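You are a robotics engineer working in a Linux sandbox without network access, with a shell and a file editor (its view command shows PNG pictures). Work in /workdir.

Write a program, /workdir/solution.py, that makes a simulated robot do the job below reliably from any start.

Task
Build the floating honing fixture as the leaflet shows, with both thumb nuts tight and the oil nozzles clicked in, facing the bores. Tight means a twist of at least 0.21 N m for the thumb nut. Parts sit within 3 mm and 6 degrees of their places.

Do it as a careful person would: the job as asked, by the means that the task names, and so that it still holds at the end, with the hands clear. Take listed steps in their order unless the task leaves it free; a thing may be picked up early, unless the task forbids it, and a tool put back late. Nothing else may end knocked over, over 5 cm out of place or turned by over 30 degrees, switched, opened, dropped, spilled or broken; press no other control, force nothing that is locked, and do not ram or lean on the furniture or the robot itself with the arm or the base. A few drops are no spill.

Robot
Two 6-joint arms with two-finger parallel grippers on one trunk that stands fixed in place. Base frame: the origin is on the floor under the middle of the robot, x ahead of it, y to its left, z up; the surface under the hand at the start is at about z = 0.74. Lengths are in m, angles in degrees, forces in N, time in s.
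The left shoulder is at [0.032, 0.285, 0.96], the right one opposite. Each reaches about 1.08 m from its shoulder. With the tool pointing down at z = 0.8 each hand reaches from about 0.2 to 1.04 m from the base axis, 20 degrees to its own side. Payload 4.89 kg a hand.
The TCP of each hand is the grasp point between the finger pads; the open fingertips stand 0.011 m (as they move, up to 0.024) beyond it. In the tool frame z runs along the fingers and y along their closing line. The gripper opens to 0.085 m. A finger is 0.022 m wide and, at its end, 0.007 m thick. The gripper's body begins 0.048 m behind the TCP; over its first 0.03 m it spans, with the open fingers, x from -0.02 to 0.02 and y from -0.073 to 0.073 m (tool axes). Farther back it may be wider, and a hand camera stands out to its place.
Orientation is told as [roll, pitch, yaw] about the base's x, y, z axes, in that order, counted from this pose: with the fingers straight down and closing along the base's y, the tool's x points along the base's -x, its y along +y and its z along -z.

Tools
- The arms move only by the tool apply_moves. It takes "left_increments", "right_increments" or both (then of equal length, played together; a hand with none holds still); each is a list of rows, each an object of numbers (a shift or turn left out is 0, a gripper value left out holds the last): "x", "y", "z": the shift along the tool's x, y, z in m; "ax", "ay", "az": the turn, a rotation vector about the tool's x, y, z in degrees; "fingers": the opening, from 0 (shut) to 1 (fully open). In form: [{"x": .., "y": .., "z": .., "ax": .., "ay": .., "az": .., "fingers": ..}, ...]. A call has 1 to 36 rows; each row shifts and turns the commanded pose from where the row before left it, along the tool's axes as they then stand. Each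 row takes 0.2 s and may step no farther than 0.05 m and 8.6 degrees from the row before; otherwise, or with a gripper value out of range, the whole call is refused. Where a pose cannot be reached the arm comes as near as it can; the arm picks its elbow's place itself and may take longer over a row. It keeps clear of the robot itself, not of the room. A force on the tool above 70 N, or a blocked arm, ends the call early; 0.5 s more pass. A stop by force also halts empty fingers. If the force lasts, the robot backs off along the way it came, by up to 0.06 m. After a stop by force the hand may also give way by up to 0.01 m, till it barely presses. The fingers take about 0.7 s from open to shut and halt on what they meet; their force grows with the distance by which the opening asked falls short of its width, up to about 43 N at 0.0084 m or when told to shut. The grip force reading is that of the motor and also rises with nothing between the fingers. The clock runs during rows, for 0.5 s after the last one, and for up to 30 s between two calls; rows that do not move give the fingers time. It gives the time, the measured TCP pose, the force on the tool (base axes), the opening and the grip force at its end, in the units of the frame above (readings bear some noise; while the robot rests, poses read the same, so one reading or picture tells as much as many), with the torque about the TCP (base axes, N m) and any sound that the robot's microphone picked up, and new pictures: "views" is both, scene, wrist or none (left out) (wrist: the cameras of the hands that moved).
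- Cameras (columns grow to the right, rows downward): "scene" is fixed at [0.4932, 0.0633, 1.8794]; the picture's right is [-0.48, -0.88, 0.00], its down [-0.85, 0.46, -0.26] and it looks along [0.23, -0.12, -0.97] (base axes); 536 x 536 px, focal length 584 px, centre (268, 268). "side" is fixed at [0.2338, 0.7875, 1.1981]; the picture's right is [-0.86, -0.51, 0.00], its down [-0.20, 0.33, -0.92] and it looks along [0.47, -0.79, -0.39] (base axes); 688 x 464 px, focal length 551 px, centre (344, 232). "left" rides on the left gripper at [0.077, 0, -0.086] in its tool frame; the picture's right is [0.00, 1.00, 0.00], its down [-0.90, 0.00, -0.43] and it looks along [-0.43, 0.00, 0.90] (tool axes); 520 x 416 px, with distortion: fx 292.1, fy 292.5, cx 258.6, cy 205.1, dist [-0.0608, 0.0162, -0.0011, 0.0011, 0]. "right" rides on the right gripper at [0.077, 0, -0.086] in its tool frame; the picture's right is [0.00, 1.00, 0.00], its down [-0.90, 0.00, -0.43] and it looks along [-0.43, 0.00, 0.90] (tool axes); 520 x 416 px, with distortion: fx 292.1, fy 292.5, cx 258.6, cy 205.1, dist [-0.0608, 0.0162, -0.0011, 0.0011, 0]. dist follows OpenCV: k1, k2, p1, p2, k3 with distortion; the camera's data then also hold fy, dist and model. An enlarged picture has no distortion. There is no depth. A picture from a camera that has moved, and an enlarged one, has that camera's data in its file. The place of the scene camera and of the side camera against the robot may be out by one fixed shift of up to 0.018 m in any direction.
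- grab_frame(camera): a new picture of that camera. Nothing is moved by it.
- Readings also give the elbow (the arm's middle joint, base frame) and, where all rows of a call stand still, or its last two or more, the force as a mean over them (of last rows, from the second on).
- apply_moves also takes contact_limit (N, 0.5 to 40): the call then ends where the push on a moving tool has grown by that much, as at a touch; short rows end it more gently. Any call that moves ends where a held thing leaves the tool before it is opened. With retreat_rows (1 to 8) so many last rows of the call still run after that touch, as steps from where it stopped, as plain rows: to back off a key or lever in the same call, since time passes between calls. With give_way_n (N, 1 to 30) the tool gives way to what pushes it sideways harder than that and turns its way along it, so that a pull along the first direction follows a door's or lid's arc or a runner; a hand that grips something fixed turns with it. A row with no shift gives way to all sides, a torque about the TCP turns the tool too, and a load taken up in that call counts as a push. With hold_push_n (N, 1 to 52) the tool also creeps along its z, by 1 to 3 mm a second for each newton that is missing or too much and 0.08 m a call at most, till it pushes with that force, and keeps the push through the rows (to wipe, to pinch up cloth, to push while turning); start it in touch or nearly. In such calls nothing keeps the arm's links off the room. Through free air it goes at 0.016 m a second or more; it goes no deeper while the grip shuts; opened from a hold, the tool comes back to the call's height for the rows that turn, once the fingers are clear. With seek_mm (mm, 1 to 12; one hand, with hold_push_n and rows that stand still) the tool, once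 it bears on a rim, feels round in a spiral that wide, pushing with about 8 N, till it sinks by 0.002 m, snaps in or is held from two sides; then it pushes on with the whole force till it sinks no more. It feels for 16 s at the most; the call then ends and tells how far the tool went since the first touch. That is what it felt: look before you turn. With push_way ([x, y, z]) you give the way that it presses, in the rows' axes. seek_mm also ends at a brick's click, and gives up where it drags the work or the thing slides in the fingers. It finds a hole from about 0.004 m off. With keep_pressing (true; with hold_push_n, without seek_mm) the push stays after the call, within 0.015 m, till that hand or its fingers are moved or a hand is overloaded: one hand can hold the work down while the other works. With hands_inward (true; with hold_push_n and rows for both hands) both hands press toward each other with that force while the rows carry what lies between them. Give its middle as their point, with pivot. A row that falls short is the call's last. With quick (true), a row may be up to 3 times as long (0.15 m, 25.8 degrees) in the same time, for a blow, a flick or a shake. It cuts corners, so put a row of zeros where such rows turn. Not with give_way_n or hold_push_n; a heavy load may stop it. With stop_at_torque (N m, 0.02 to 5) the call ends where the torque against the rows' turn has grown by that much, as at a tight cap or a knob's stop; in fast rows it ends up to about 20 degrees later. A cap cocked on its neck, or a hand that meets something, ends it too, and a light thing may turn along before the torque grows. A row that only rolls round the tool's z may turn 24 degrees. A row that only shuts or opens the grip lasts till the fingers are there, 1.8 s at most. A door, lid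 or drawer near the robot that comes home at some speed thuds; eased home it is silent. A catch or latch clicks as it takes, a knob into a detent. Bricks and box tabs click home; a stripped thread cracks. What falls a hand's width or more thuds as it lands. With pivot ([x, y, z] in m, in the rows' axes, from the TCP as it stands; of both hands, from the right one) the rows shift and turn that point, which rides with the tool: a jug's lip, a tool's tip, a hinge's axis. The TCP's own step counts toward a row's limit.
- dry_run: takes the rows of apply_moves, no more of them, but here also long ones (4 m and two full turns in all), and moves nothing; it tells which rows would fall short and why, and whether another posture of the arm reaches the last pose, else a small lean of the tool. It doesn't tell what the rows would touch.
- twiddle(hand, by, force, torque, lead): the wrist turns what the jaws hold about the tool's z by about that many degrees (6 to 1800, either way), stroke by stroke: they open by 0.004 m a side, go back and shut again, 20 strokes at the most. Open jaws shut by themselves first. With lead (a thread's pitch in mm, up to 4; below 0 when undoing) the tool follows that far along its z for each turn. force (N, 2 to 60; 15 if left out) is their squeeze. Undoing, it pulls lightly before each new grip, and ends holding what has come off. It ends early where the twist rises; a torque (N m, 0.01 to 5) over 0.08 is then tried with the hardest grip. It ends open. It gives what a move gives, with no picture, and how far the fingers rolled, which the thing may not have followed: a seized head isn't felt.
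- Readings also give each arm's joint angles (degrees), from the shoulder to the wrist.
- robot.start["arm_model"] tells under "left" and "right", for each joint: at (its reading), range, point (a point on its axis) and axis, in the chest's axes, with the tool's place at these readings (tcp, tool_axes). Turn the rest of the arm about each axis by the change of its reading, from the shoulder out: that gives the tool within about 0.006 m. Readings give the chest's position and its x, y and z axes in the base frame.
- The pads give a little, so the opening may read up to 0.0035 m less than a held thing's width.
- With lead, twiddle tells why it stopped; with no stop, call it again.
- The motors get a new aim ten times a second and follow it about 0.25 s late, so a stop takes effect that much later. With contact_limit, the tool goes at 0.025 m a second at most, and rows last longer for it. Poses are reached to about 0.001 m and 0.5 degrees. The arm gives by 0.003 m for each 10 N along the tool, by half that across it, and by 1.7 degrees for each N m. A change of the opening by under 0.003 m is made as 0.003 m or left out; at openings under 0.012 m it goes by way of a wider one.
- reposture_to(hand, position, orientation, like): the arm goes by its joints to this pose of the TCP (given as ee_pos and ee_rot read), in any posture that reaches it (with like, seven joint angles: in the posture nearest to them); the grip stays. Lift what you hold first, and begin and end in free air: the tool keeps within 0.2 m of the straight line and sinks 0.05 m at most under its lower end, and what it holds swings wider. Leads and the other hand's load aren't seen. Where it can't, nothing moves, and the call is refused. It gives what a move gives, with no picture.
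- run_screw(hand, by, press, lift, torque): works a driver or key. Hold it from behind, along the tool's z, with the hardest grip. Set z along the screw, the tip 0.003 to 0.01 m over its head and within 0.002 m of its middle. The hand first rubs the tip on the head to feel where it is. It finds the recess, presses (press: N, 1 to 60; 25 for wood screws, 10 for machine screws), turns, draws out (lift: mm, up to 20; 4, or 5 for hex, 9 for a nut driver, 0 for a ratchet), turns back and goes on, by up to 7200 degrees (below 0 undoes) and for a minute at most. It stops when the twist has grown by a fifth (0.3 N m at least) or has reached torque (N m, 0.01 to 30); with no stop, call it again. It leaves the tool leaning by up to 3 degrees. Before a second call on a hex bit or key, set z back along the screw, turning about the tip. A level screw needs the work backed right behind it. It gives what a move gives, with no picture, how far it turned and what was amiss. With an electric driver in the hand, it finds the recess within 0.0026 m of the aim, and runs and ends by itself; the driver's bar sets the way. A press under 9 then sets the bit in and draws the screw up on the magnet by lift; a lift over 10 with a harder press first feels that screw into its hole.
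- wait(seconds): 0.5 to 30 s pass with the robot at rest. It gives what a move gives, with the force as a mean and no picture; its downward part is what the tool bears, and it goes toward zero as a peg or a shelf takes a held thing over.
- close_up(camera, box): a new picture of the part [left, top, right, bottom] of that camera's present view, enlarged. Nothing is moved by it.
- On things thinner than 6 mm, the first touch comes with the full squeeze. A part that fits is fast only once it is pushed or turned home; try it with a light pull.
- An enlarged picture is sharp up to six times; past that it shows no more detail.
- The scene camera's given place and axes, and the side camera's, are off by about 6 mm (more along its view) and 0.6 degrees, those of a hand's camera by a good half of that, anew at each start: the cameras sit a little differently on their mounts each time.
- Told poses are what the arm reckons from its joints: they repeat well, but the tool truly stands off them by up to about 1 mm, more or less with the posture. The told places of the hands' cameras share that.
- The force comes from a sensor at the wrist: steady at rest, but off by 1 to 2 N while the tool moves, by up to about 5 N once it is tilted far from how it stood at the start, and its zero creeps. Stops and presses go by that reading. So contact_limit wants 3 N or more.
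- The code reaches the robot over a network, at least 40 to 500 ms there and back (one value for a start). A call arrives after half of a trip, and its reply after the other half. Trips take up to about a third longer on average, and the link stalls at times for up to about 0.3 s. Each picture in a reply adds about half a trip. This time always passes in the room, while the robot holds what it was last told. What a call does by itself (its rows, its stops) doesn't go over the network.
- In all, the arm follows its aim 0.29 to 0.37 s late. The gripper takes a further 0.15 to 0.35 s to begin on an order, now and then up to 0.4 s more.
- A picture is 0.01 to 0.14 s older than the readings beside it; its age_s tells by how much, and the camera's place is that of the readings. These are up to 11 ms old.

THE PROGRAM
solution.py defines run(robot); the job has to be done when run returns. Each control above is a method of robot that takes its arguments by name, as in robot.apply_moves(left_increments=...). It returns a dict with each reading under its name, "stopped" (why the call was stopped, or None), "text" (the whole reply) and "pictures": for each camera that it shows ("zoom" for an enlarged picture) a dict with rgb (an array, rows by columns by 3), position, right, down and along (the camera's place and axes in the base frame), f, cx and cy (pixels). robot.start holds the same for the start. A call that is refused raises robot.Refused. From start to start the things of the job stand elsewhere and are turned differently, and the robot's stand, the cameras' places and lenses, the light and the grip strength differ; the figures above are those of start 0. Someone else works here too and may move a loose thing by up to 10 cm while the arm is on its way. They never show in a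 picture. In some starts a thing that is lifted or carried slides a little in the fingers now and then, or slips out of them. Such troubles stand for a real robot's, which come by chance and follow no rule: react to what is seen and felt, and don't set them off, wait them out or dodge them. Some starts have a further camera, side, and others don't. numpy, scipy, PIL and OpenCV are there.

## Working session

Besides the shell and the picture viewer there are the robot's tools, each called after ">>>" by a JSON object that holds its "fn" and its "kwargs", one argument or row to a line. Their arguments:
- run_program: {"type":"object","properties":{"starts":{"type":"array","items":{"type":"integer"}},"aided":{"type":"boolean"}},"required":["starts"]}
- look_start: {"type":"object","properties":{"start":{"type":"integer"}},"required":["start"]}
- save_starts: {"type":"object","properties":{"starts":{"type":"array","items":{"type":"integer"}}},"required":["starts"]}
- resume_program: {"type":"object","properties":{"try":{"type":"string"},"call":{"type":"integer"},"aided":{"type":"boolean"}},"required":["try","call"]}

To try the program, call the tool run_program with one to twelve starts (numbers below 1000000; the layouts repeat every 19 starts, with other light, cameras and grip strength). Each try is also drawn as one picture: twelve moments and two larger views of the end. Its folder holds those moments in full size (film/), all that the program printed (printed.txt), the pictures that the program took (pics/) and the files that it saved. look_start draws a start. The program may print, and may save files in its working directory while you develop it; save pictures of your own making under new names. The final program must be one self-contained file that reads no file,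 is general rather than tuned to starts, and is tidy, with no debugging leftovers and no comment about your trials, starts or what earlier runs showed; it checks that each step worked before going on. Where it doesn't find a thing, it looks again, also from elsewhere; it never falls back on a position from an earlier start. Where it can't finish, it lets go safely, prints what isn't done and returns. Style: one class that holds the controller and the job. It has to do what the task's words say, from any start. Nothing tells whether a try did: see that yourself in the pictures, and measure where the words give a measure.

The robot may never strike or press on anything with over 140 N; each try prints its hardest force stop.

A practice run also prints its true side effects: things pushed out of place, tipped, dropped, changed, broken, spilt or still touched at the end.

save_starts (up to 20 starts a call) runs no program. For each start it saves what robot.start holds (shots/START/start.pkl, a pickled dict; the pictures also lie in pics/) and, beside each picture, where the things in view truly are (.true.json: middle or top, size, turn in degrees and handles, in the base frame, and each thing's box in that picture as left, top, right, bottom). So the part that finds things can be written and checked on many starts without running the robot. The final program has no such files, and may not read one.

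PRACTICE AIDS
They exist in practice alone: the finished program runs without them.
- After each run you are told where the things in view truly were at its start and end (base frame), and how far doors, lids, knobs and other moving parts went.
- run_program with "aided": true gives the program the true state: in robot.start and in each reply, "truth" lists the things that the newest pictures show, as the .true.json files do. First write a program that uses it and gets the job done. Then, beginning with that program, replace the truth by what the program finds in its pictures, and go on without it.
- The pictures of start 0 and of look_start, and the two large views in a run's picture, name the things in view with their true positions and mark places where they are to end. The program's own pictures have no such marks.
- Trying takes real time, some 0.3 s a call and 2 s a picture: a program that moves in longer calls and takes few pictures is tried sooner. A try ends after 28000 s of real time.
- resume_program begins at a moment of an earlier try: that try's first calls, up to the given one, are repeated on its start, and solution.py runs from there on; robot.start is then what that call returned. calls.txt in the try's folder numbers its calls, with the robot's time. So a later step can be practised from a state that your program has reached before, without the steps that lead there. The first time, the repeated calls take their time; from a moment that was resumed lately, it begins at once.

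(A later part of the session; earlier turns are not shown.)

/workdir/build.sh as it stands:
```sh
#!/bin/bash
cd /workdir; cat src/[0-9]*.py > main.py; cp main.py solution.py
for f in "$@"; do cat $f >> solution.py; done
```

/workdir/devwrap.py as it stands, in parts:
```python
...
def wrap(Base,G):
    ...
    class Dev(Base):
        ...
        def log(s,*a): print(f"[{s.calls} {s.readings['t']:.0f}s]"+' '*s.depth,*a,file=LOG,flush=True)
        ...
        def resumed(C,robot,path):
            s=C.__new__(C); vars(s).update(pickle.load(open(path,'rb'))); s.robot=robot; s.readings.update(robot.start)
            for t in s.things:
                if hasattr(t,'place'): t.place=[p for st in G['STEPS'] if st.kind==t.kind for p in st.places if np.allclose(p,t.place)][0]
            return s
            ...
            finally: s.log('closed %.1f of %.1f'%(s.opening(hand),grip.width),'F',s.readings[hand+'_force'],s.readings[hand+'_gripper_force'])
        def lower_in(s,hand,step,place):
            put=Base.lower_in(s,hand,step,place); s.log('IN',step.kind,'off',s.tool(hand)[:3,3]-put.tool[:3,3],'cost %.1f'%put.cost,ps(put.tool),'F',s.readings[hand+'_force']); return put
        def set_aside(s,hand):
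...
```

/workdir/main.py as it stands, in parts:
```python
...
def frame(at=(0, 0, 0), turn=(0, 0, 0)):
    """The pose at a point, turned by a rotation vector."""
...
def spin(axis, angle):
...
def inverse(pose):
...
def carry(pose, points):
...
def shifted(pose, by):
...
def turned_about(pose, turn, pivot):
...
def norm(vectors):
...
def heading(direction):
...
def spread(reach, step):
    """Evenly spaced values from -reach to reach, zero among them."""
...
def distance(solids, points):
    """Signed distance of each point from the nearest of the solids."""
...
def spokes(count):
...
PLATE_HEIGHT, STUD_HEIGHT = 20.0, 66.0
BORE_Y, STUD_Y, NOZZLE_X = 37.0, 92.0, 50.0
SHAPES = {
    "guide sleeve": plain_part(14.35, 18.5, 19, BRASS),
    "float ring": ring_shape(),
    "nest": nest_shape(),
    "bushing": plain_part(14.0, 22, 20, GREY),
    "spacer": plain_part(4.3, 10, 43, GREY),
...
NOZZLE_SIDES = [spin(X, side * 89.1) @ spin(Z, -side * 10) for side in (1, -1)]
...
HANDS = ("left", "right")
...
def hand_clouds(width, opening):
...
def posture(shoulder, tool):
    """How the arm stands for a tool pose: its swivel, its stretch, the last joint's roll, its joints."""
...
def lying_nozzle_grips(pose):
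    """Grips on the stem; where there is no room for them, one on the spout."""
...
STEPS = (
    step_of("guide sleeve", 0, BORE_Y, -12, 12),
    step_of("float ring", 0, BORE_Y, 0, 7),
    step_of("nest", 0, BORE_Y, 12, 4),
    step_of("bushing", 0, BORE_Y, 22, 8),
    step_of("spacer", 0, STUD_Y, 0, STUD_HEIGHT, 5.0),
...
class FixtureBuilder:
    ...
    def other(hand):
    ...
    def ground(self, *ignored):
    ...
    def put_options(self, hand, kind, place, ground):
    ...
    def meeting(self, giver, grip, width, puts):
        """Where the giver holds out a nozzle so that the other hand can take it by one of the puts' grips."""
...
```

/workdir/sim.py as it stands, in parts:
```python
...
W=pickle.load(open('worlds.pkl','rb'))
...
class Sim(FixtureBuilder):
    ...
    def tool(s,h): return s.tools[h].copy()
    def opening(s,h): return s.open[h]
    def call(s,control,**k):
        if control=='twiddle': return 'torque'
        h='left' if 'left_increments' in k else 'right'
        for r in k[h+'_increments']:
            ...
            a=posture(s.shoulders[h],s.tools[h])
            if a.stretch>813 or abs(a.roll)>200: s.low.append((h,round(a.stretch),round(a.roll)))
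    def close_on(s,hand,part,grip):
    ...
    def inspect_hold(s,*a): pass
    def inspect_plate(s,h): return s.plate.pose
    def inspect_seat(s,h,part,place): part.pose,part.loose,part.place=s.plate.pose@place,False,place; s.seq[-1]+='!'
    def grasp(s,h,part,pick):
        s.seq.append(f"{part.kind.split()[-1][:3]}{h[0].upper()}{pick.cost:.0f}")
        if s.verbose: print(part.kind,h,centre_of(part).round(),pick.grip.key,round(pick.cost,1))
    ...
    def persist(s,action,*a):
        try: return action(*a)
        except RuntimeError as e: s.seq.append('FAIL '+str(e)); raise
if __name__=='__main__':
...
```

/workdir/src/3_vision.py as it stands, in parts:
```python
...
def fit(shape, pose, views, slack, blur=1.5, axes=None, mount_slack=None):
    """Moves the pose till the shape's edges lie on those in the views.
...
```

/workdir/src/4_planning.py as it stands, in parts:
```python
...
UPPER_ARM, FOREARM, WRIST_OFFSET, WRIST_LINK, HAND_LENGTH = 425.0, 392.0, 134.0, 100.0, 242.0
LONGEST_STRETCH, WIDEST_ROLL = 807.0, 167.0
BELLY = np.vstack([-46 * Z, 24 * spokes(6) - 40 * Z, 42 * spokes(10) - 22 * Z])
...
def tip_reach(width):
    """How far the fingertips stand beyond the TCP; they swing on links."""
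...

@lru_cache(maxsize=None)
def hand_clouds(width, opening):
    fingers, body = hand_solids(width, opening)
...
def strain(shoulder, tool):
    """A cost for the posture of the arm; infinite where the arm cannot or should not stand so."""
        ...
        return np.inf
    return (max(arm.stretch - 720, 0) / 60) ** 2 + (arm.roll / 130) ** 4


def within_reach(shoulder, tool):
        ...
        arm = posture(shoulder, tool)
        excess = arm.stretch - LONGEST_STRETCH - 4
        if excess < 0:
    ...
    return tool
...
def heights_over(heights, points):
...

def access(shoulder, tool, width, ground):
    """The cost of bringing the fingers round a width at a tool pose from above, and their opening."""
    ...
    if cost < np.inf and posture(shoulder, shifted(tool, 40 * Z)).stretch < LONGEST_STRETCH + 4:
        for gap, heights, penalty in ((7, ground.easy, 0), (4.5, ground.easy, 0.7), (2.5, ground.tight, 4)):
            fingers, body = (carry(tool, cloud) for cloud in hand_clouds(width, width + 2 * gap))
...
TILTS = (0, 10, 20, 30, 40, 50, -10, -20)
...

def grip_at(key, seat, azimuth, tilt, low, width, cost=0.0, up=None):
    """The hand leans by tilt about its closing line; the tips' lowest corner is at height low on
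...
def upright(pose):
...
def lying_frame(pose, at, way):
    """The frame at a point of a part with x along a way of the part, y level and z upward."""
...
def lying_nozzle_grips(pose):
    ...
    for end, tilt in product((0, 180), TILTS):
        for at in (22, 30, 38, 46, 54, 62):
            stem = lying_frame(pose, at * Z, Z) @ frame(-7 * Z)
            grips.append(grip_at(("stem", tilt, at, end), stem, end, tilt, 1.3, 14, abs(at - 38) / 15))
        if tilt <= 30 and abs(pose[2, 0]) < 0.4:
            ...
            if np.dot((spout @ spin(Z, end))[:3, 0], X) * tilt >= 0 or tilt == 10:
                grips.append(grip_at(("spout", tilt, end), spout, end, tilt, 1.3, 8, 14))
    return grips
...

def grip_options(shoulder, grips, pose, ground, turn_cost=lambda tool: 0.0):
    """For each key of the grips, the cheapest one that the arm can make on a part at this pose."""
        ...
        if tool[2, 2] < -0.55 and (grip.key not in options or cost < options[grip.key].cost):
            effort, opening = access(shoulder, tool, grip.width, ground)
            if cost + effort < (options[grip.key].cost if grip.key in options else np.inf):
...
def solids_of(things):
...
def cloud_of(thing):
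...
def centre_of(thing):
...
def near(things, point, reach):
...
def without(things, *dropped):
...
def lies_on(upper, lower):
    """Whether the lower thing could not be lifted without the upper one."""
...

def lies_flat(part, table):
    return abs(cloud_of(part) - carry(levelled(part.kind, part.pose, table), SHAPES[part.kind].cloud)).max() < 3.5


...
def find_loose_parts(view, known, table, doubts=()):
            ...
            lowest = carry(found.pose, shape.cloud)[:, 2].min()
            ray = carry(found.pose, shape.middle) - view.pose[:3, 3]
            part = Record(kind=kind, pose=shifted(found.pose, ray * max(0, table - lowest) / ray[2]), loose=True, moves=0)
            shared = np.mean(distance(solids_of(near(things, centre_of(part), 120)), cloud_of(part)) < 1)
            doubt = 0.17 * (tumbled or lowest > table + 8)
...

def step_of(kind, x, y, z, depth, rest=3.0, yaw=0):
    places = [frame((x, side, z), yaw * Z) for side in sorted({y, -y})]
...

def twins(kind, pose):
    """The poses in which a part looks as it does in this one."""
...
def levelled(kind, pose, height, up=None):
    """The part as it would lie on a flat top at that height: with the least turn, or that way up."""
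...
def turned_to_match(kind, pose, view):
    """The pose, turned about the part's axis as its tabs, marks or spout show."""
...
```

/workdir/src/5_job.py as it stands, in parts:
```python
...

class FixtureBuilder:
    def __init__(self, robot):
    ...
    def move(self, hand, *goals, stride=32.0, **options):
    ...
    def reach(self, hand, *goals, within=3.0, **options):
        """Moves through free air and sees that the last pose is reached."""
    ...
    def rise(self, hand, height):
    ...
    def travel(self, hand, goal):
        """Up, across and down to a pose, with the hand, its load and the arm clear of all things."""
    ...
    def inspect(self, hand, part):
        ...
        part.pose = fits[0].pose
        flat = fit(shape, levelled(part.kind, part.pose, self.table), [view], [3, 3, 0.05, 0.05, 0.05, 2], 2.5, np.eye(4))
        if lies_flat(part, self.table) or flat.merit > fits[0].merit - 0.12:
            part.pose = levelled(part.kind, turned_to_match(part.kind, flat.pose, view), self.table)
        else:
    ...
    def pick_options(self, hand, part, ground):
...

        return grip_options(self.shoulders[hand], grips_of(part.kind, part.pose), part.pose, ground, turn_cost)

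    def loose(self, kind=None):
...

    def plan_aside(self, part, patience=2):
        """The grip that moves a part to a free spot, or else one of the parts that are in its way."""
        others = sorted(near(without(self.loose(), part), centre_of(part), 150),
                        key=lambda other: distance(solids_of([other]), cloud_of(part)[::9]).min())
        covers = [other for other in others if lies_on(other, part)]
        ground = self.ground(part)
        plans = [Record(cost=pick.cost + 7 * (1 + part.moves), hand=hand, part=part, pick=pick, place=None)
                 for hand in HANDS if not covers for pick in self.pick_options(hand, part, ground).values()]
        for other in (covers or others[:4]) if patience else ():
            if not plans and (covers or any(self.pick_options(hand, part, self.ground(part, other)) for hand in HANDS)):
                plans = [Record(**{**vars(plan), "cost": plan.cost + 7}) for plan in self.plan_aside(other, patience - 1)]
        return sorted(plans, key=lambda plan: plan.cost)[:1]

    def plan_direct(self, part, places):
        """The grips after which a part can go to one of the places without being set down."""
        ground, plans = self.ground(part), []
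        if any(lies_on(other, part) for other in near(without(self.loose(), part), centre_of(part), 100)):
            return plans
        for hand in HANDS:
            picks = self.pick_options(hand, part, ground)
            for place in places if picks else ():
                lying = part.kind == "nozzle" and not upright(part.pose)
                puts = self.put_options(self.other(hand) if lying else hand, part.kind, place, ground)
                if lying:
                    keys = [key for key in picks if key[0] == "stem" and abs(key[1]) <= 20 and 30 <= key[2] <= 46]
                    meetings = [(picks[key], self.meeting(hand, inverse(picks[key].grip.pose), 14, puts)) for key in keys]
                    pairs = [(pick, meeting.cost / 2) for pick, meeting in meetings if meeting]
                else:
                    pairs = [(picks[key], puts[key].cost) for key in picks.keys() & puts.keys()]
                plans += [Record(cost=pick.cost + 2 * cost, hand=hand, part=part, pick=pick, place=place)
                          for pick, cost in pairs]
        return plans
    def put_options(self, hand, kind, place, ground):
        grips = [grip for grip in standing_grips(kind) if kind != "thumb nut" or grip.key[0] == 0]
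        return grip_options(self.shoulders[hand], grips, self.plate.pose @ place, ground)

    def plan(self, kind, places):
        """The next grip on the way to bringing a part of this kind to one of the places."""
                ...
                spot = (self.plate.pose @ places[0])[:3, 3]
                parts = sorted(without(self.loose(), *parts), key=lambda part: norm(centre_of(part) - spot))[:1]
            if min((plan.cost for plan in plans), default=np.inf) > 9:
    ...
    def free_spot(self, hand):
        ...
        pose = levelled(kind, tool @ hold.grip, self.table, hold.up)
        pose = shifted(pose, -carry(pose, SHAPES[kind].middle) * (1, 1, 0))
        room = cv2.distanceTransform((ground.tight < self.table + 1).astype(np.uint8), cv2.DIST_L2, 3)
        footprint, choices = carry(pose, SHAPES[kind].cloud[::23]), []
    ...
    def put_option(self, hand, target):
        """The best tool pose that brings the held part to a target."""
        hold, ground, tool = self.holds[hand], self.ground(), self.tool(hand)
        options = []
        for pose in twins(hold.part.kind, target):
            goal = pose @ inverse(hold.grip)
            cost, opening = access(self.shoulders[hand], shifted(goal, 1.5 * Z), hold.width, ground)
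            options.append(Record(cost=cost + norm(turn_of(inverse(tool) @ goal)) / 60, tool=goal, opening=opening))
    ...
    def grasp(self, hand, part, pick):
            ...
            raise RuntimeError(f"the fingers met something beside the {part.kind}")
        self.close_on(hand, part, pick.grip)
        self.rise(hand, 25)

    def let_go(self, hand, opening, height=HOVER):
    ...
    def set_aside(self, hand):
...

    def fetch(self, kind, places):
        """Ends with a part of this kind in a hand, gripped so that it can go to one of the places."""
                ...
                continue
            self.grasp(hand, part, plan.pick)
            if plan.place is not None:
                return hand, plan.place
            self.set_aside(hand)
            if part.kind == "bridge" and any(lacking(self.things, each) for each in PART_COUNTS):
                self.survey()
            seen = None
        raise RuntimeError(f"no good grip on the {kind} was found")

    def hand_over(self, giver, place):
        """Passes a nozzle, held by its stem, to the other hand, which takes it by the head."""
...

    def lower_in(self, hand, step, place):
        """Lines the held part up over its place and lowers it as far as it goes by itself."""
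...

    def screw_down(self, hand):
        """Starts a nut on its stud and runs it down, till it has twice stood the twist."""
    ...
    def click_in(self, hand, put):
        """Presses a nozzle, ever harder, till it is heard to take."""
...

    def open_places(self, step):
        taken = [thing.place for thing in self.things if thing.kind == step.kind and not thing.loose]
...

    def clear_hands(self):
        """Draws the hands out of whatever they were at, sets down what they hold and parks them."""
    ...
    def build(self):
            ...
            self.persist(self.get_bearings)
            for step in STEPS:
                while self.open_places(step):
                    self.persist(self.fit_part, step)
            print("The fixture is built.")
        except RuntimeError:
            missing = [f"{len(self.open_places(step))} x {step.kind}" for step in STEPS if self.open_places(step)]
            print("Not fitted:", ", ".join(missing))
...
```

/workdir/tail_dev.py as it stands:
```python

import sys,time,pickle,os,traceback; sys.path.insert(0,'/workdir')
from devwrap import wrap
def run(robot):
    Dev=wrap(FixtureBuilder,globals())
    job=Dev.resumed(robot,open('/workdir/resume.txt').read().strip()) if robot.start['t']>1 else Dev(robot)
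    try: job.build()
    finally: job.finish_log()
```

View /workdir/v/m1.png

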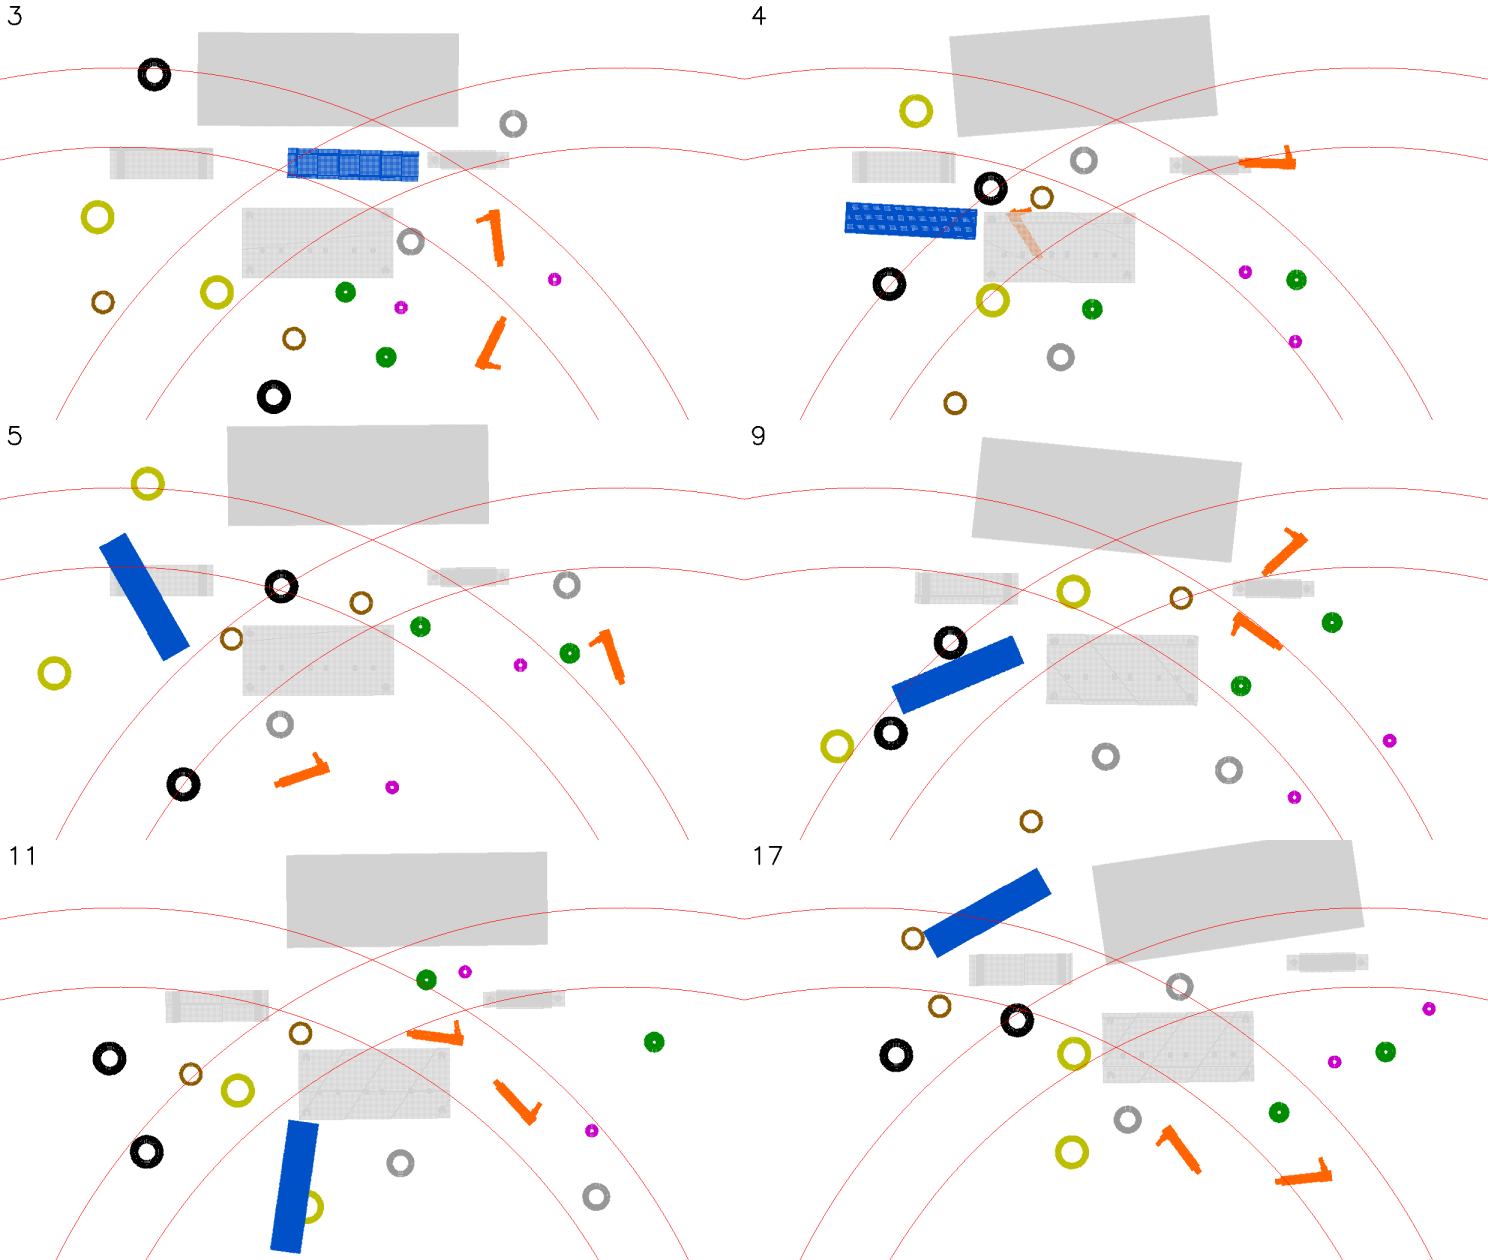

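```bash
cd /workdir && cat > t13.py <<'E'
from sim import *
j=Sim(W[33],33)
j.things=[t for t in j.things if not t.loose]
g=j.ground()
for side in NOZZLE_SIDES:
  pose=frame((650,-200,747))@side
  for grip in lying_nozzle_grips(pose):
    if grip.key[:3]!=('stem',0,38): continue
    for giver in HANDS:
      taker=j.other(giver); out=[]
      for place in STEPS[-1].places:
        puts=j.put_options(taker,'nozzle',place,g)
        for k in ((0,0),(0,180)):
            m=j.meeting(giver,inverse(grip.pose),14,{k:puts[k]}) if k in puts else None
            out.append(f"{k[1]}:"+(f"put{puts[k].cost:.1f}/{posture(j.shoulders[taker],puts[k].tool).roll:.0f}" if k in puts else '-')+(f" m{m.cost:.1f} g{posture(j.shoulders[giver],m.tool).roll:.0f} t{posture(j.shoulders[taker],m.tool@inverse(grip.pose)@m.grip.pose).roll:.0f}" if m else ' none'))
      print(round(side[2,1]),grip.key[3],giver,' | '.join(out))
E
python3 t13.py
```

```text
1 0 left 0:put3.8/-162 m7.8 g77 t22 | 180:put1.4/18 m5.0 g77 t-158 | 0:- none | 180:- none
1 0 right 0:- none | 180:- none | 0:put3.6/164 m9.9 g-43 t-148 | 180:put1.1/-16 m2.3 g-77 t-2
1 180 left 0:put3.8/-162 m8.0 g-103 t22 | 180:put1.4/18 m4.6 g-68 t-123 | 0:- none | 180:- none
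1 180 right 0:- none | 180:- none | 0:put3.6/164 m9.8 g68 t143 | 180:put1.1/-16 m2.6 g103 t-2
-1 0 left 0:put3.8/-162 m10.3 g43 t148 | 180:put1.4/18 m2.9 g77 t2 | 0:- none | 180:- none
-1 0 right 0:- none | 180:- none | 0:put3.6/164 m7.3 g-77 t-22 | 180:put1.1/-16 m4.5 g-77 t158
-1 180 left 0:put3.8/-162 m10.2 g-68 t-143 | 180:put1.4/18 m3.1 g-103 t2 | 0:- none | 180:- none
-1 180 right 0:- none | 180:- none | 0:put3.6/164 m7.6 g103 t-22 | 180:put1.1/-16 m4.1 g68 t123
```

```bash
cd /workdir && python3 - <<'E'
def sub(path,a,b,count=1):
    s=open(path).read(); assert a in s,(path,a); open(path,'w').write(s.replace(a,b,count))
def between(path,a,b,new):
    s=open(path).read(); i=s.index(a); j=s.index(b,i) if b else len(s); open(path,'w').write(s[:i]+new+s[j:])
P='src/4_planning.py'; J='src/5_job.py'; V='src/3_vision.py'
sub(P,'LONGEST_STRETCH, WIDEST_ROLL = 807.0, 167.0','LONGEST_STRETCH, WIDEST_ROLL = 812.0, 169.0')
sub(P,'''    return (max(arm.stretch - 720, 0) / 60) ** 2 + (arm.roll / 130) ** 4''','''    return (max(arm.stretch - 720, 0) / 60) ** 2 + (max(arm.stretch - 798, 0) / 5) ** 2 + (arm.roll / 125) ** 6''')
sub(P,'excess = arm.stretch - LONGEST_STRETCH - 4','excess = arm.stretch - LONGEST_STRETCH - 1')
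between(P,'def access(','        for gap, heights, penalty','''def access(shoulder, tool, width, ground, lift=40):
    """The cost of bringing the fingers down by lift to a tool pose, round a width, and their opening."""
    cost = max(strain(shoulder, tool), strain(shoulder, shifted(tool, lift * Z)))
    if cost < np.inf:
''')
between(P,'def grip_at(','@lru_cache(maxsize=None)\ndef standing_grips','''def grip_at(key, seat, azimuth, tilt, low, width, cost=0.0, slant=0, up=None):
    """The hand leans by tilt about its closing line, and by slant across it. The tips' lowest corner
    is at height low on the seat's z axis, or as far beside it as centres the pads. up is the way of
    the part that is to point upward when it is set down, if that is not as it lay."""
    tool, side = spin(Y, 180 + tilt), 1 if tilt >= 0 else -1
    corner = carry(tool, (-11 * side, 0, tip_reach(width))) - side * 11 * max(0, 1 - abs(tilt) / 45) * X
    low += (width / 2 + 10) * np.sin(np.radians(abs(slant)))
    pose = seat @ spin(Z, azimuth) @ turned_about(shifted(tool, low * Z - corner), slant * X, 7 * Z)
    cost += abs(tilt) / 15 + (tilt / 30) ** 2 + (tilt < 0) + (slant / 2.5) ** 2
    return Record(key=(*key, slant), pose=pose, width=width, up=up, cost=cost)


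@lru_cache(maxsize=None)
def dragging_grips():
    """Grips anywhere along the bridge; they need not bear its weight."""
    return [grip_at((tilt, y, end), spin(Z, end) @ frame(y * Y), 90, tilt, 1.3, 48, slant=slant)
            for end, y, tilt, slant in product((0, 180), spread(96, 16), TILTS, (0, 5, -5))]


''')
sub(P,'''        for at in (22, 30, 38, 46, 54, 62):
            stem = lying_frame(pose, at * Z, Z) @ frame(-7 * Z)
            grips.append(grip_at(("stem", tilt, at, end), stem, end, tilt, 1.3, 14, abs(at - 38) / 15))''','''        for at, slant in product((22, 30, 38, 46, 54, 62), (0, 6, -6, 10, -10)):
            stem = lying_frame(pose, at * Z, Z) @ frame(-7 * Z)
            grips.append(grip_at(("stem", tilt, at, end), stem, end, tilt, 1.3, 14, abs(at - 38) / 15, slant))''')
sub(P,'1.3, 8, 14))','1.3, 8, 25))')
sub(P,'def grip_options(shoulder, grips, pose, ground, turn_cost=lambda tool: 0.0):','def grip_options(shoulder, grips, pose, ground, lift=40, turn_cost=lambda tool: 0.0):')
sub(P,'effort, opening = access(shoulder, tool, grip.width, ground)','effort, opening = access(shoulder, tool, grip.width, ground, lift)')
sub(P,'''def lies_flat(part, table):
    return abs(cloud_of(part) - carry(levelled(part.kind, part.pose, table), SHAPES[part.kind].cloud)).max() < 3.5
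''','''def floor_at(plate, point):
    """The height of the flat top under a point: the plate's or the table's."""
    x, y, _ = carry(inverse(plate.pose), point)
    return plate.pose[2, 3] - (0 if -45 < x < 70 and abs(y) < 125 else PLATE_HEIGHT)


def lies_flat(part, height):
    return abs(cloud_of(part) - carry(levelled(part.kind, part.pose, height), SHAPES[part.kind].cloud)).max() < 3.5
''')
sub(P,'''            ray = carry(found.pose, shape.middle) - view.pose[:3, 3]
            part = Record(kind=kind, pose=shifted(found.pose, ray * max(0, table - lowest) / ray[2]), loose=True, moves=0)
''','''            centre = carry(found.pose, shape.middle)
            ray, floor = centre - view.pose[:3, 3], floor_at(known[0], centre) if kind == "nozzle" else table
            part = Record(kind=kind, pose=shifted(found.pose, ray * max(0, floor - lowest) / ray[2]), loose=True, moves=0)
''')
between(P,'def step_of(','def twins','''def step_of(x, y, z, depth, rest=3.0, yaw=0):
    return Record(places=[frame((x, side, z), yaw * Z) for side in sorted({y, -y})], depth=depth, rest=rest)


STEPS = {
    "guide sleeve": step_of(0, BORE_Y, -12, depth=12),
    "float ring": step_of(0, BORE_Y, 0, depth=7),
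    "nest": step_of(0, BORE_Y, 12, depth=4),
    "bushing": step_of(0, BORE_Y, 22, depth=8),
    "spacer": step_of(0, STUD_Y, 0, depth=STUD_HEIGHT, rest=5.0),
    "bridge": step_of(0, 0, 43, depth=STUD_HEIGHT - 43),
    "thumb nut": step_of(0, STUD_Y, 55, depth=STUD_HEIGHT - 55, rest=9.3),
    "nozzle": step_of(NOZZLE_X, BORE_Y, -10, depth=10, rest=7.7, yaw=180),
}


''')
sub(J,'part.pose, ground, turn_cost)','part.pose, ground, 40, turn_cost)')
sub(J,'''        flat = fit(shape, levelled(part.kind, part.pose, self.table), [view], [3, 3, 0.05, 0.05, 0.05, 2], 2.5, np.eye(4))
        if lies_flat(part, self.table) or flat.merit > fits[0].merit - 0.12:
            part.pose = levelled(part.kind, turned_to_match(part.kind, flat.pose, view), self.table)''','''        floor = floor_at(self.plate, centre_of(part))
        flat = fit(shape, levelled(part.kind, part.pose, floor), [view], [3, 3, 0.05, 0.05, 0.05, 2], 2.5, np.eye(4))
        if lies_flat(part, floor) or flat.merit > fits[0].merit - 0.12:
            part.pose = levelled(part.kind, turned_to_match(part.kind, flat.pose, view), floor)''')
between(J,'    def plan_aside(','    def plan_direct(','''    def plan_aside(self, part, patience=2):
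        """The grip that moves a part to a free spot, or else one of the parts that are in its way."""
        others = sorted(near(without(self.loose(), part), centre_of(part), 150),
                        key=lambda other: distance(solids_of([other]), cloud_of(part)[::9]).min())
        covers = [other for other in others if lies_on(other, part)]
        ground = self.ground(part)
        plans = [plan_of(pick.cost + 7 * (1 + part.moves), hand, part, pick)
                 for hand in HANDS if not covers for pick in self.pick_options(hand, part, ground).values()]
        for other in (covers or others[:4]) if patience else ():
            if not plans and (covers or any(self.pick_options(hand, part, self.ground(part, other)) for hand in HANDS)):
                plans = [Record(**{**vars(plan), "cost": plan.cost + 7}) for plan in self.plan_aside(other, patience - 1)]
        if not plans and not covers and part.kind == "bridge":
            plans = [plan for hand in HANDS for plan in self.plan_drags(hand, part, ground)]
        return sorted(plans, key=lambda plan: plan.cost)[:1]

    def plan_drags(self, hand, part, ground):
        """The clear ways to slide the bridge, where it cannot be lifted, over the table toward an arm."""
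        shoulder, cloud, plans = self.shoulders[hand], cloud_of(part)[::7], []
        picks = grip_options(shoulder, dragging_grips(), part.pose, ground).values()
        for pick, way in product(sorted(picks, key=lambda each: each.cost)[:3], spokes(48)):
            for drag in np.arange(20, 241, 20)[:, None] * way:
                gain = norm(centre_of(part) - shoulder) - norm(centre_of(part) + drag - shoulder)
                if gain < 5 or heights_over(ground.easy, cloud + drag).min() < -2:
                    break
                if access(shoulder, shifted(pick.tool, drag), pick.grip.width, ground)[0] == np.inf:
                    break
                plans.append(plan_of(60 + pick.cost - gain / 8, hand, part, pick, drag=drag))
        return plans

''')
sub(J,'''                plans += [Record(cost=pick.cost + 2 * cost, hand=hand, part=part, pick=pick, place=place)
                          for pick, cost in pairs]''','''                plans += [plan_of(pick.cost + 2 * cost, hand, part, pick, place) for pick, cost in pairs]''')
sub(J,'''keys = [key for key in picks if key[0] == "stem" and abs(key[1]) <= 20 and 30 <= key[2] <= 46]''','''keys = [key for key in picks if key[0] == "stem" and abs(key[1]) <= 20 and 30 <= key[2] <= 46 and not key[-1]]''')
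sub(J,'return grip_options(self.shoulders[hand], grips, self.plate.pose @ place, ground)','return grip_options(self.shoulders[hand], grips, self.plate.pose @ place, ground, STEPS[kind].depth + 24)')
sub(J,'''access(self.shoulders[hand], shifted(goal, 1.5 * Z), hold.width, ground)''','''access(self.shoulders[hand], shifted(goal, 1.5 * Z), hold.width, ground, depth)''')
sub(J,'''        options = []
        for pose in twins''','''        options, depth = [], STEPS[hold.part.kind].depth
        for pose in twins''')
sub(J,'''        self.close_on(hand, part, pick.grip)
        self.rise(hand, 25)
''','''        self.close_on(hand, part, pick.grip)
''')
sub(J,'''            self.grasp(hand, part, plan.pick)
            if plan.place is not None:
                return hand, plan.place
            self.set_aside(hand)
''','''            self.grasp(hand, part, plan.pick)
            if plan.drag is not None:
                self.drag(hand, plan.drag, plan.pick.opening)
            else:
                self.rise(hand, 25)
                if plan.place is not None:
                    return hand, plan.place
                self.set_aside(hand)
''')
sub(J,'''    def fetch(self''','''    def drag(self, hand, way, opening):
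        start = self.tool(hand)
        self.move(hand, shifted(start, 2 * Z), shifted(start, way + 2 * Z), stride=5, contact_limit=15)
        self.move(hand, shifted(self.tool(hand), -2 * Z))
        self.let_go(hand, opening)

    def fetch(self''')
between(J,'    def lower_in(','    def screw_down','''    def lower_in(self, hand, kind, place):
        """Lines the held part up over its place and lowers it as far as it goes by itself."""
        step, put = STEPS[kind], self.put_option(hand, self.plate_poses[hand] @ place)
        self.travel(hand, shifted(put.tool, (step.depth + 16) * Z))
        for _ in range(3):
            self.inspect_hold(hand)
            put = self.put_option(hand, self.inspect_plate(hand) @ place)
            self.reach(hand, shifted(put.tool, (step.depth + 5) * Z), within=0.6, stride=8)
            self.move(hand, shifted(put.tool, -3.5 * Z), stride=2.5, contact_limit=9)
            if self.tool(hand)[2, 3] < put.tool[2, 3] + step.rest:
                return put
            self.reach(hand, shifted(put.tool, (step.depth + 16) * Z), stride=8)
        raise RuntimeError(f"the {kind} does not go in")

''')
between(J,'    def open_places(','    def clear_hands','''    def open_places(self, kind):
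        taken = [thing.place for thing in self.things if thing.kind == kind and not thing.loose]
        return without(STEPS[kind].places, *taken)

    def fit_part(self, kind):
        """Brings a part of this kind to one of its open places and makes it fast there."""
        hand, place = self.fetch(kind, self.open_places(kind))
        part = self.holds[hand].part
        if kind == "nozzle" and not upright(part.pose):
            hand = self.hand_over(hand, place)
        put = self.lower_in(hand, kind, place)
        if kind == "thumb nut":
            self.screw_down(hand)
        elif kind == "nozzle":
            self.click_in(hand, put)
        else:
            self.let_go(hand, put.opening)
        self.inspect_seat(hand, part, place)

''')
sub(J,'''            for step in STEPS:
                while self.open_places(step):
                    self.persist(self.fit_part, step)''','''            for kind in STEPS:
                while self.open_places(kind):
                    self.persist(self.fit_part, kind)''')
sub(J,'''missing = [f"{len(self.open_places(step))} x {step.kind}" for step in STEPS if self.open_places(step)]''','''missing = [f"{len(self.open_places(kind))} x {kind}" for kind in STEPS if self.open_places(kind)]''')
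sub(J,'''class FixtureBuilder:''','''def plan_of(cost, hand, part, pick, place=None, drag=None):
    """What to do next with a part: bring it to a place, drag it that way, or else set it aside."""
    return Record(cost=cost, hand=hand, part=part, pick=pick, place=place, drag=drag)


class FixtureBuilder:''')
sub('devwrap.py',"def lower_in(s,hand,step,place):\n            put=Base.lower_in(s,hand,step,place); s.log('IN',step.kind,","def lower_in(s,hand,kind,place):\n            put=Base.lower_in(s,hand,kind,place); s.log('IN',kind,")
sub('devwrap.py',"for st in G['STEPS'] if st.kind==t.kind for p in st.places","for p in G['STEPS'][t.kind].places")
sub('sim.py',"except RuntimeError as e: s.seq.append('FAIL '+str(e)); raise","except RuntimeError as e: s.seq.append('FAIL '+str(e)); s.holds=dict.fromkeys(HANDS); raise\n    def drag(s,h,way,o): s.seq[-1]+=f'(drag{way[:2].round()})'; FixtureBuilder.drag(s,h,way,o)")
sub('sim.py','''{pick.cost:.0f}")''','''{pick.cost:.0f}"+('/sl%d'%pick.grip.key[-1] if pick.grip.key[-1] else '')+('/sp' if pick.grip.key[0]=='spout' else ''))''')
sub('sim.py','a.stretch>813','a.stretch>814')
E
./build.sh; cat > simall.sh <<'E'
cd /workdir; python3 sim.py 19 20 21 22 23 24 25 26 27 28 > s1.out 2>&1 & python3 sim.py 29 30 31 32 33 34 35 36 37 > s2.out 2>&1; wait; cat s1.out s2.out
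E
python3 t7.py > t7.out 2>&1; bash simall.sh
```

```text
0 42s rows 1561 sleL1! sleL7 sleR1! rinR0! rinL0! nesL0! nesR5! busR0! busR3! spaR0! spaL0! briL0! nutR0! nutR0! nozR0! nozR2 nozL0! []
1 39s rows 1466 sleR1! sleR1! rinR0! rinL3! nesL0! nesL2! busR0! busR4! spaR0! spaR4! briL2! nutR0! nutR0! nozR0! nozR9/sl6 nozL0! []
2 45s rows 1494 briL0 sleL1! sleL3! rinL0! rinL7 rinL0! nesL0! nesL0! busL0! busL0! spaL0! spaR0! briL0! nutR0! nutR0 nutL0! nozR0! nozR0! []
3 41s rows 1499 sleL1! sleL1! rinL0! rinL0! nesL0! nesL11 nesL0! busR0! busR5! spaL0! spaR0! briR17 briL0! nutL0! nutR0! nozR0! nozR0! []
4 44s rows 1387 nozL5 sleL1! sleL2! rinL4! rinL6 rinL0! nesL0! nesL2! busL0! busL4! spaR0! spaL4! briL0! nutL0! nutR0! nozR0! nozR3! []
5 45s rows 1668 sleL1! sleL3 sleL1! rinL0! briL1 rinL20 rinL0! nesL0! nesL3! busL0! busR2! spaL0! spaR0! briL0! nutR0! nutR1 nutL0! nozR0! nozR0! []
6 41s rows 1539 sleL1! sleR4 sleL1! briL0 rinL0! rinL0! nesL0! nesL0! busL2! busR1! spaR2! spaL4! briL0! nutL0! nutR0! nozR0! nozR2 nozR0! []
7 40s rows 1429 sleL1! sleL1! rinL0! rinL0! nesL0! nesL0! busL0! busL2! spaL4! spaL7 spaL0! briL1! nutR0! nutR1 nutL0! nozR0! nozR6 nozR0! []
8 42s rows 1501 sleR1! sleL4! rinL0! rinL0! nesL0! nesL1! busL4! busR6 busR0! spaR0! spaR2! briL0! nutR0! nutR0 nutL0! nozR0! nozR0! []
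9 28s rows 1517 sleR1! sleR4! rinL0! rinL6! nesL0! nesL4! busR0! busL0! spaR0! spaL2! briL0! nutR0! nutR0! nozR0! nozR9/sl6 nozL0! []
10 50s rows 1922 briL0 sleR1! sleR6 sleL1! rinL2! rinL2 rinR0! nesL0! nesL1! busR0! busR7 busL0! spaR0! spaR1! briR0! nutR0! nutR0 nutL0! nozR0! nozR6/sl-6 nozL0! []
11 40s rows 1339 sleL1! sleL3! rinL0! briL1 rinR0! nesL0! nesL0! busR0! busR0! spaR0! spaR5! briR0! nutR0! nutR6 nutL0! nozR0! nozR27/sp FAIL there is no free spot on the table []
12 17s rows 344 sleL1! sleL1! rinL4 rinL0! nozR0 FAIL there is no free spot on the table []
13 42s rows 1427 sleR1! sleR4 sleR1! rinL0! briL10 rinR6! nesR1! nesR2! busR0! busR0! spaR0! spaR0! briR0! nutR0! nutR0! nozL0! nozR2! []
14 45s rows 1598 sleL1! sleL4! rinL0! rinL1! nesL0! nesL4 nesR0! busL0! busL6 busR0! spaR0! spaR1! briL0! nutR0! nutR4 nutL0! nozR1! nozR2! []
15 46s rows 1551 nozR0 sleL1! sleL1! rinL0! rinR4 rinR0! nesR0! nesL0! busR0! busR0! spaR0! spaR1! briL0! nutR0! nutL0! nozR0! nozL0! []
16 42s rows 1505 sleL1! sleL1! rinL0! rinL1! nesL0! nesL4! busR0! busR0! spaR0! spaR3! briL1! nutR0! nutR0 nutL0! nozR7! nozR8/sl6 nozR0! []
17 42s rows 1626 sleL2 sleR1! sleL8 sleR1! rinR0! rinL1 rinR0! nesL0 nesR0! nesL2 nesR0! busR0! busR4! spaR0! spaR2! briL12/sl-5(drag[-133.  200.]) briL3 briR0! nutR0! nozR0 FAIL there is no free spot on the table []
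18 39s rows 1467 briL2 sleR1! sleL1! rinL1! rinR6 rinR0! nesL0! nesL2! busR0! busR5! spaR1! spaR1! briR0! nutR0! nutL1! nozL1! nozR1! []
```

```bash
cd /workdir && python3 - <<'E'
def sub(path,a,b,count=1):
    s=open(path).read(); assert a in s,(path,a); open(path,'w').write(s.replace(a,b,count))
J='src/5_job.py'
sub(J,'''        pose = shifted(pose, -carry(pose, SHAPES[kind].middle) * (1, 1, 0))
''','''        tips = carry(pose @ inverse(hold.grip), hand_clouds(hold.width, hold.width + 9)[0])[:, 2].min()
        pose = shifted(pose, max(0, self.table + 1 - tips) * Z - carry(pose, SHAPES[kind].middle) * (1, 1, 0))
''')
E
./build.sh; python3 sim.py 30 31 & python3 sim.py 36 -v; wait; python3 - <<'E'
import sys; sys.path.insert(0,'/workdir')
from sim import *
for s in range(19,38):
    j=Sim(W[s],s); j.things=[t for t in j.things if not t.loose]; g=j.ground(); out=[]
    for kind in ('thumb nut','nozzle','bridge'):
        for place in STEPS[kind].places:
            o=[(p.cost,h[0],p.grip.key,posture(j.shoulders[h],p.tool).stretch) for h in HANDS for p in j.put_options(h,kind,place,g).values()]
            out.append('%.1f %s %s %.0f'%min(o) if o else 'NONE')
    print(s%19,j.plate.pose[:2,3].round(),round(heading(j.plate.pose[:3,0])),out)
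E
```

```text
11 44s rows 1562 sleL1! sleL3! rinL0! briL1 rinR0! nesL0! nesL0! busR0! busR0! spaR0! spaR5! briR0! nutR0! nutR6 nutL0! nozR0! nozR27/sp nozL0! []
guide sleeve left [953. 294. 750.] (0, 3, 0, 0) 1.7
guide sleeve right [630. 140. 750.] (0, 13.3, 0, 0) 1.1
guide sleeve left [1066.  339.  750.] (30, 13.3, 0, 0) 8.3
guide sleeve right [630. 140. 750.] (0, 13.3, 0, 0) 1.1
float ring right [710.  74. 750.] (0, 2, 45, 0) 0.3
float ring left [874.  70. 748.] (0, 2, 150, 0) 1.4
float ring right [690.  60. 748.] (0, 2, 45, 0) 0.3
nest left [872. 367. 749.] (0, 3, 0, 0) 0.0
nest right [630. 140. 749.] (0, 3, 45, 0) 0.0
nest left [930. 165. 749.] (0, 3, 165, 0) 2.2
nest right [690.  60. 749.] (0, 3, 45, 0) 0.0
bushing right [764. -19. 750.] (0, 9.8, 0, 0) 0.3
bushing right [ 986. -106.  750.] (-20, 9.8, 0, 0) 4.4
spacer right [ 860. -364.  762.] (0, 30, 0, 0) 0.0
spacer right [ 949. -521.  762.] (-10, 30, 0, 0) 2.0
bridge left [1109.  215.  750.] (50, np.float64(96.0), 0, -5) 12.5
bridge left [976. 415. 750.] (10, 0, 0) 2.6
bridge right [610. 160. 746.] (0, 0, 0) 0.0
thumb nut right [ 776. -271.  750.] (0, 7, 0, 0) 0.0
nozzle right [ 707. -102.  747.] ('stem', 0, 38, 0, 0) 0.0
nozzle right [670. -80. 746.] ('stem', 0, 38, 0, 0) 0.0
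nozzle right [670. -80. 746.] ('stem', 0, 38, 0, 0) 0.0
nozzle right [670. -80. 746.] ('stem', 0, 38, 0, 0) 0.0
nozzle right [670. -80. 746.] ('stem', 0, 38, 0, 0) 0.0
nozzle right [670. -80. 746.] ('stem', 0, 38, 0, 0) 0.0
nozzle right [670. -80. 746.] ('stem', 0, 38, 0, 0) 0.0
nozzle right [670. -80. 746.] ('stem', 0, 38, 0, 0) 0.0
Not fitted: 1 x thumb nut, 2 x nozzle
17 65s rows 1884 sleL2 sleR1! sleL8 sleR1! rinR0! rinL1 rinR0! nesL0 nesR0! nesL2 nesR0! busR0! busR4! spaR0! spaR2! briL12/sl-5(drag[-133.  200.]) briL3 briR0! nutR0! nozR0 nozR0 nozR0 nozR0 nozR0 nozR0 nozR0 nozR0 FAIL no good grip on the thumb nut was found []
12 44s rows 1610 sleL1! sleL1! rinL4 rinL0! nozR0 rinL0 rinL0! nesL0! nesL0! busL0! busR3! spaR0! spaR0 spaL0! briL3! nutL0! nutR8 nutR0! nozR0! nozR4! []
0 [808. -43.] 1 ['0.0 r (0, 7, 0, 0) 702', '0.1 l (0, 7, 0, 0) 734', '0.8 r (0, 180, 0) 768', '2.3 r (-10, 180, 0) 758', '0.2 r (0, 0, 0) 735']
1 [814. -48.] 0 ['0.0 r (0, 7, 0, 0) 704', '0.2 l (0, 7, 0, 0) 743', '0.9 r (0, 180, 0) 770', '2.4 r (-10, 180, 0) 761', '0.2 r (0, 0, 0) 738']
2 [799.  97.] 0 ['0.3 l (0, 7, 0, 0) 748', '0.0 l (0, 7, 0, 0) 675', '0.8 l (0, 180, 0) 767', '0.2 l (0, 180, 0) 740', '0.1 l (0, 0, 0) 704']
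3 [813.  91.] 0 ['0.7 r (0, 7, 0, 0) 762', '0.0 l (0, 7, 0, 0) 690', '1.3 l (0, 180, 0) 782', '0.5 l (0, 180, 0) 754', '0.1 l (0, 0, 0) 719']
4 [806.  95.] 0 ['0.5 l (0, 7, 0, 0) 754', '0.0 l (0, 7, 0, 0) 682', '1.0 l (0, 180, 0) 774', '0.3 l (0, 180, 0) 746', '0.1 l (0, 0, 0) 711']
5 [817.  90.] 0 ['0.8 r (0, 7, 0, 0) 766', '0.0 l (0, 7, 0, 0) 694', '1.5 l (0, 180, 0) 787', '0.6 l (0, 180, 0) 759', '0.1 l (0, 0, 0) 723']
6 [867.  54.] 0 ['1.8 r (0, 7, 0, 0) 793', '0.4 l (0, 7, 0, 0) 752', '3.6 l (-20, 180, 0) 768', '2.8 l (-10, 180, 0) 775', '1.5 l (0, 0, 0) 783']
7 [808. 105.] 0 ['0.4 l (0, 7, 0, 0) 752', '0.0 l (0, 7, 0, 0) 681', '0.9 l (0, 180, 0) 772', '0.3 l (0, 180, 0) 745', '0.1 l (0, 0, 0) 709']
8 [824.   7.] 0 ['0.1 r (0, 7, 0, 0) 735', '0.1 l (0, 7, 0, 0) 729', '2.4 r (-10, 180, 0) 762', '2.2 l (-10, 180, 0) 756', '0.8 l (0, 0, 0) 766']
9 [802. -10.] -1 ['0.0 r (0, 7, 0, 0) 707', '0.0 l (0, 7, 0, 0) 716', '1.0 r (0, 180, 0) 775', '1.4 l (0, 180, 0) 784', '0.3 r (0, 0, 0) 745']
10 [801.  -4.] 0 ['0.0 r (0, 7, 0, 0) 709', '0.0 l (0, 7, 0, 0) 713', '1.1 r (0, 180, 0) 777', '1.3 l (0, 180, 0) 781', '0.4 r (0, 0, 0) 747']
11 [811.  -4.] 1 ['0.0 r (0, 7, 0, 0) 720', '0.0 l (0, 7, 0, 0) 720', '1.5 r (0, 180, 0) 787', '1.6 l (0, 180, 0) 789', '0.6 r (0, 0, 0) 756']
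12 [810.  49.] 0 ['0.2 r (0, 7, 0, 0) 740', '0.0 l (0, 7, 0, 0) 701', '2.3 l (-10, 180, 0) 758', '0.8 l (0, 180, 0) 767', '0.2 l (0, 0, 0) 734']
13 [ 812. -106.] 0 ['0.0 r (0, 7, 0, 0) 685', '0.5 r (0, 7, 0, 0) 755', '0.3 r (0, 180, 0) 749', '1.1 r (0, 180, 0) 776', '0.1 r (0, 0, 0) 712']
14 [810.   9.] 0 ['0.0 r (0, 7, 0, 0) 722', '0.0 l (0, 7, 0, 0) 715', '1.6 r (0, 180, 0) 790', '1.3 l (0, 180, 0) 783', '0.5 l (0, 0, 0) 752']
15 [799.  -7.] 0 ['0.0 r (0, 7, 0, 0) 706', '0.0 l (0, 7, 0, 0) 712', '1.0 r (0, 180, 0) 773', '1.2 l (0, 180, 0) 780', '0.3 r (0, 0, 0) 744']
16 [817.   4.] 1 ['0.1 r (0, 7, 0, 0) 728', '0.0 l (0, 7, 0, 0) 723', '2.2 r (-10, 180, 0) 754', '1.6 l (0, 180, 0) 791', '0.7 l (0, 0, 0) 761']
17 [ 872. -103.] 1 ['0.3 r (0, 7, 0, 0) 744', 'NONE', '2.4 r (-10, 180, 0) 764', '3.1 r (-20, 180, 0) 751', '1.0 r (0, 0, 0) 769']
18 [811. -53.] 0 ['0.0 r (0, 7, 0, 0) 700', '0.2 l (0, 7, 0, 0) 743', '0.8 r (0, 180, 0) 766', '2.3 r (-10, 180, 0) 757', '0.2 r (0, 0, 0) 733']
```

```bash
cd /workdir && python3 - <<'E'
def sub(path,a,b,count=1):
    s=open(path).read(); assert a in s,(path,a); open(path,'w').write(s.replace(a,b,count))
J='src/5_job.py'
sub(J,'STEPS[kind].depth + 24)','STEPS[kind].depth + 8)')
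sub(J,'''                parts = sorted(without(self.loose(), *parts), key=lambda part: norm(centre_of(part) - spot))[:1]''','''                parts = near(without(self.loose(), *parts), spot, 100)''')
sub(J,'''            self.reach(hand, shifted(put.tool, (step.depth + 16) * Z), stride=8)
''','''            self.rise(hand, put.tool[2, 3] + step.depth + 16 - self.tool(hand)[2, 3])
''')
E
./build.sh; python3 sim.py 36 25 | cut -c1-400; ./build.sh tail_dev.py
```

```text
17 49s rows 2212 sleL2 sleR1! sleL8 sleR1! rinR0! rinL1 rinR0! nesL0 nesR0! nesL2 nesR0! busR0! busR4! spaR0! spaR2! briL12/sl-5(drag[-133.  200.]) briL3 briR0! nutR0! nutR0 nutR0 nutR0! nozL1! nozR0 nozL0! []
6 30s rows 1495 sleL1! sleR4 sleL1! briL0 rinL0! rinL0! nesL0! nesL0! busL2! busR1! spaR2! spaL4! briL0! nutL0! nutR0! nozR0! nozR2! []
```

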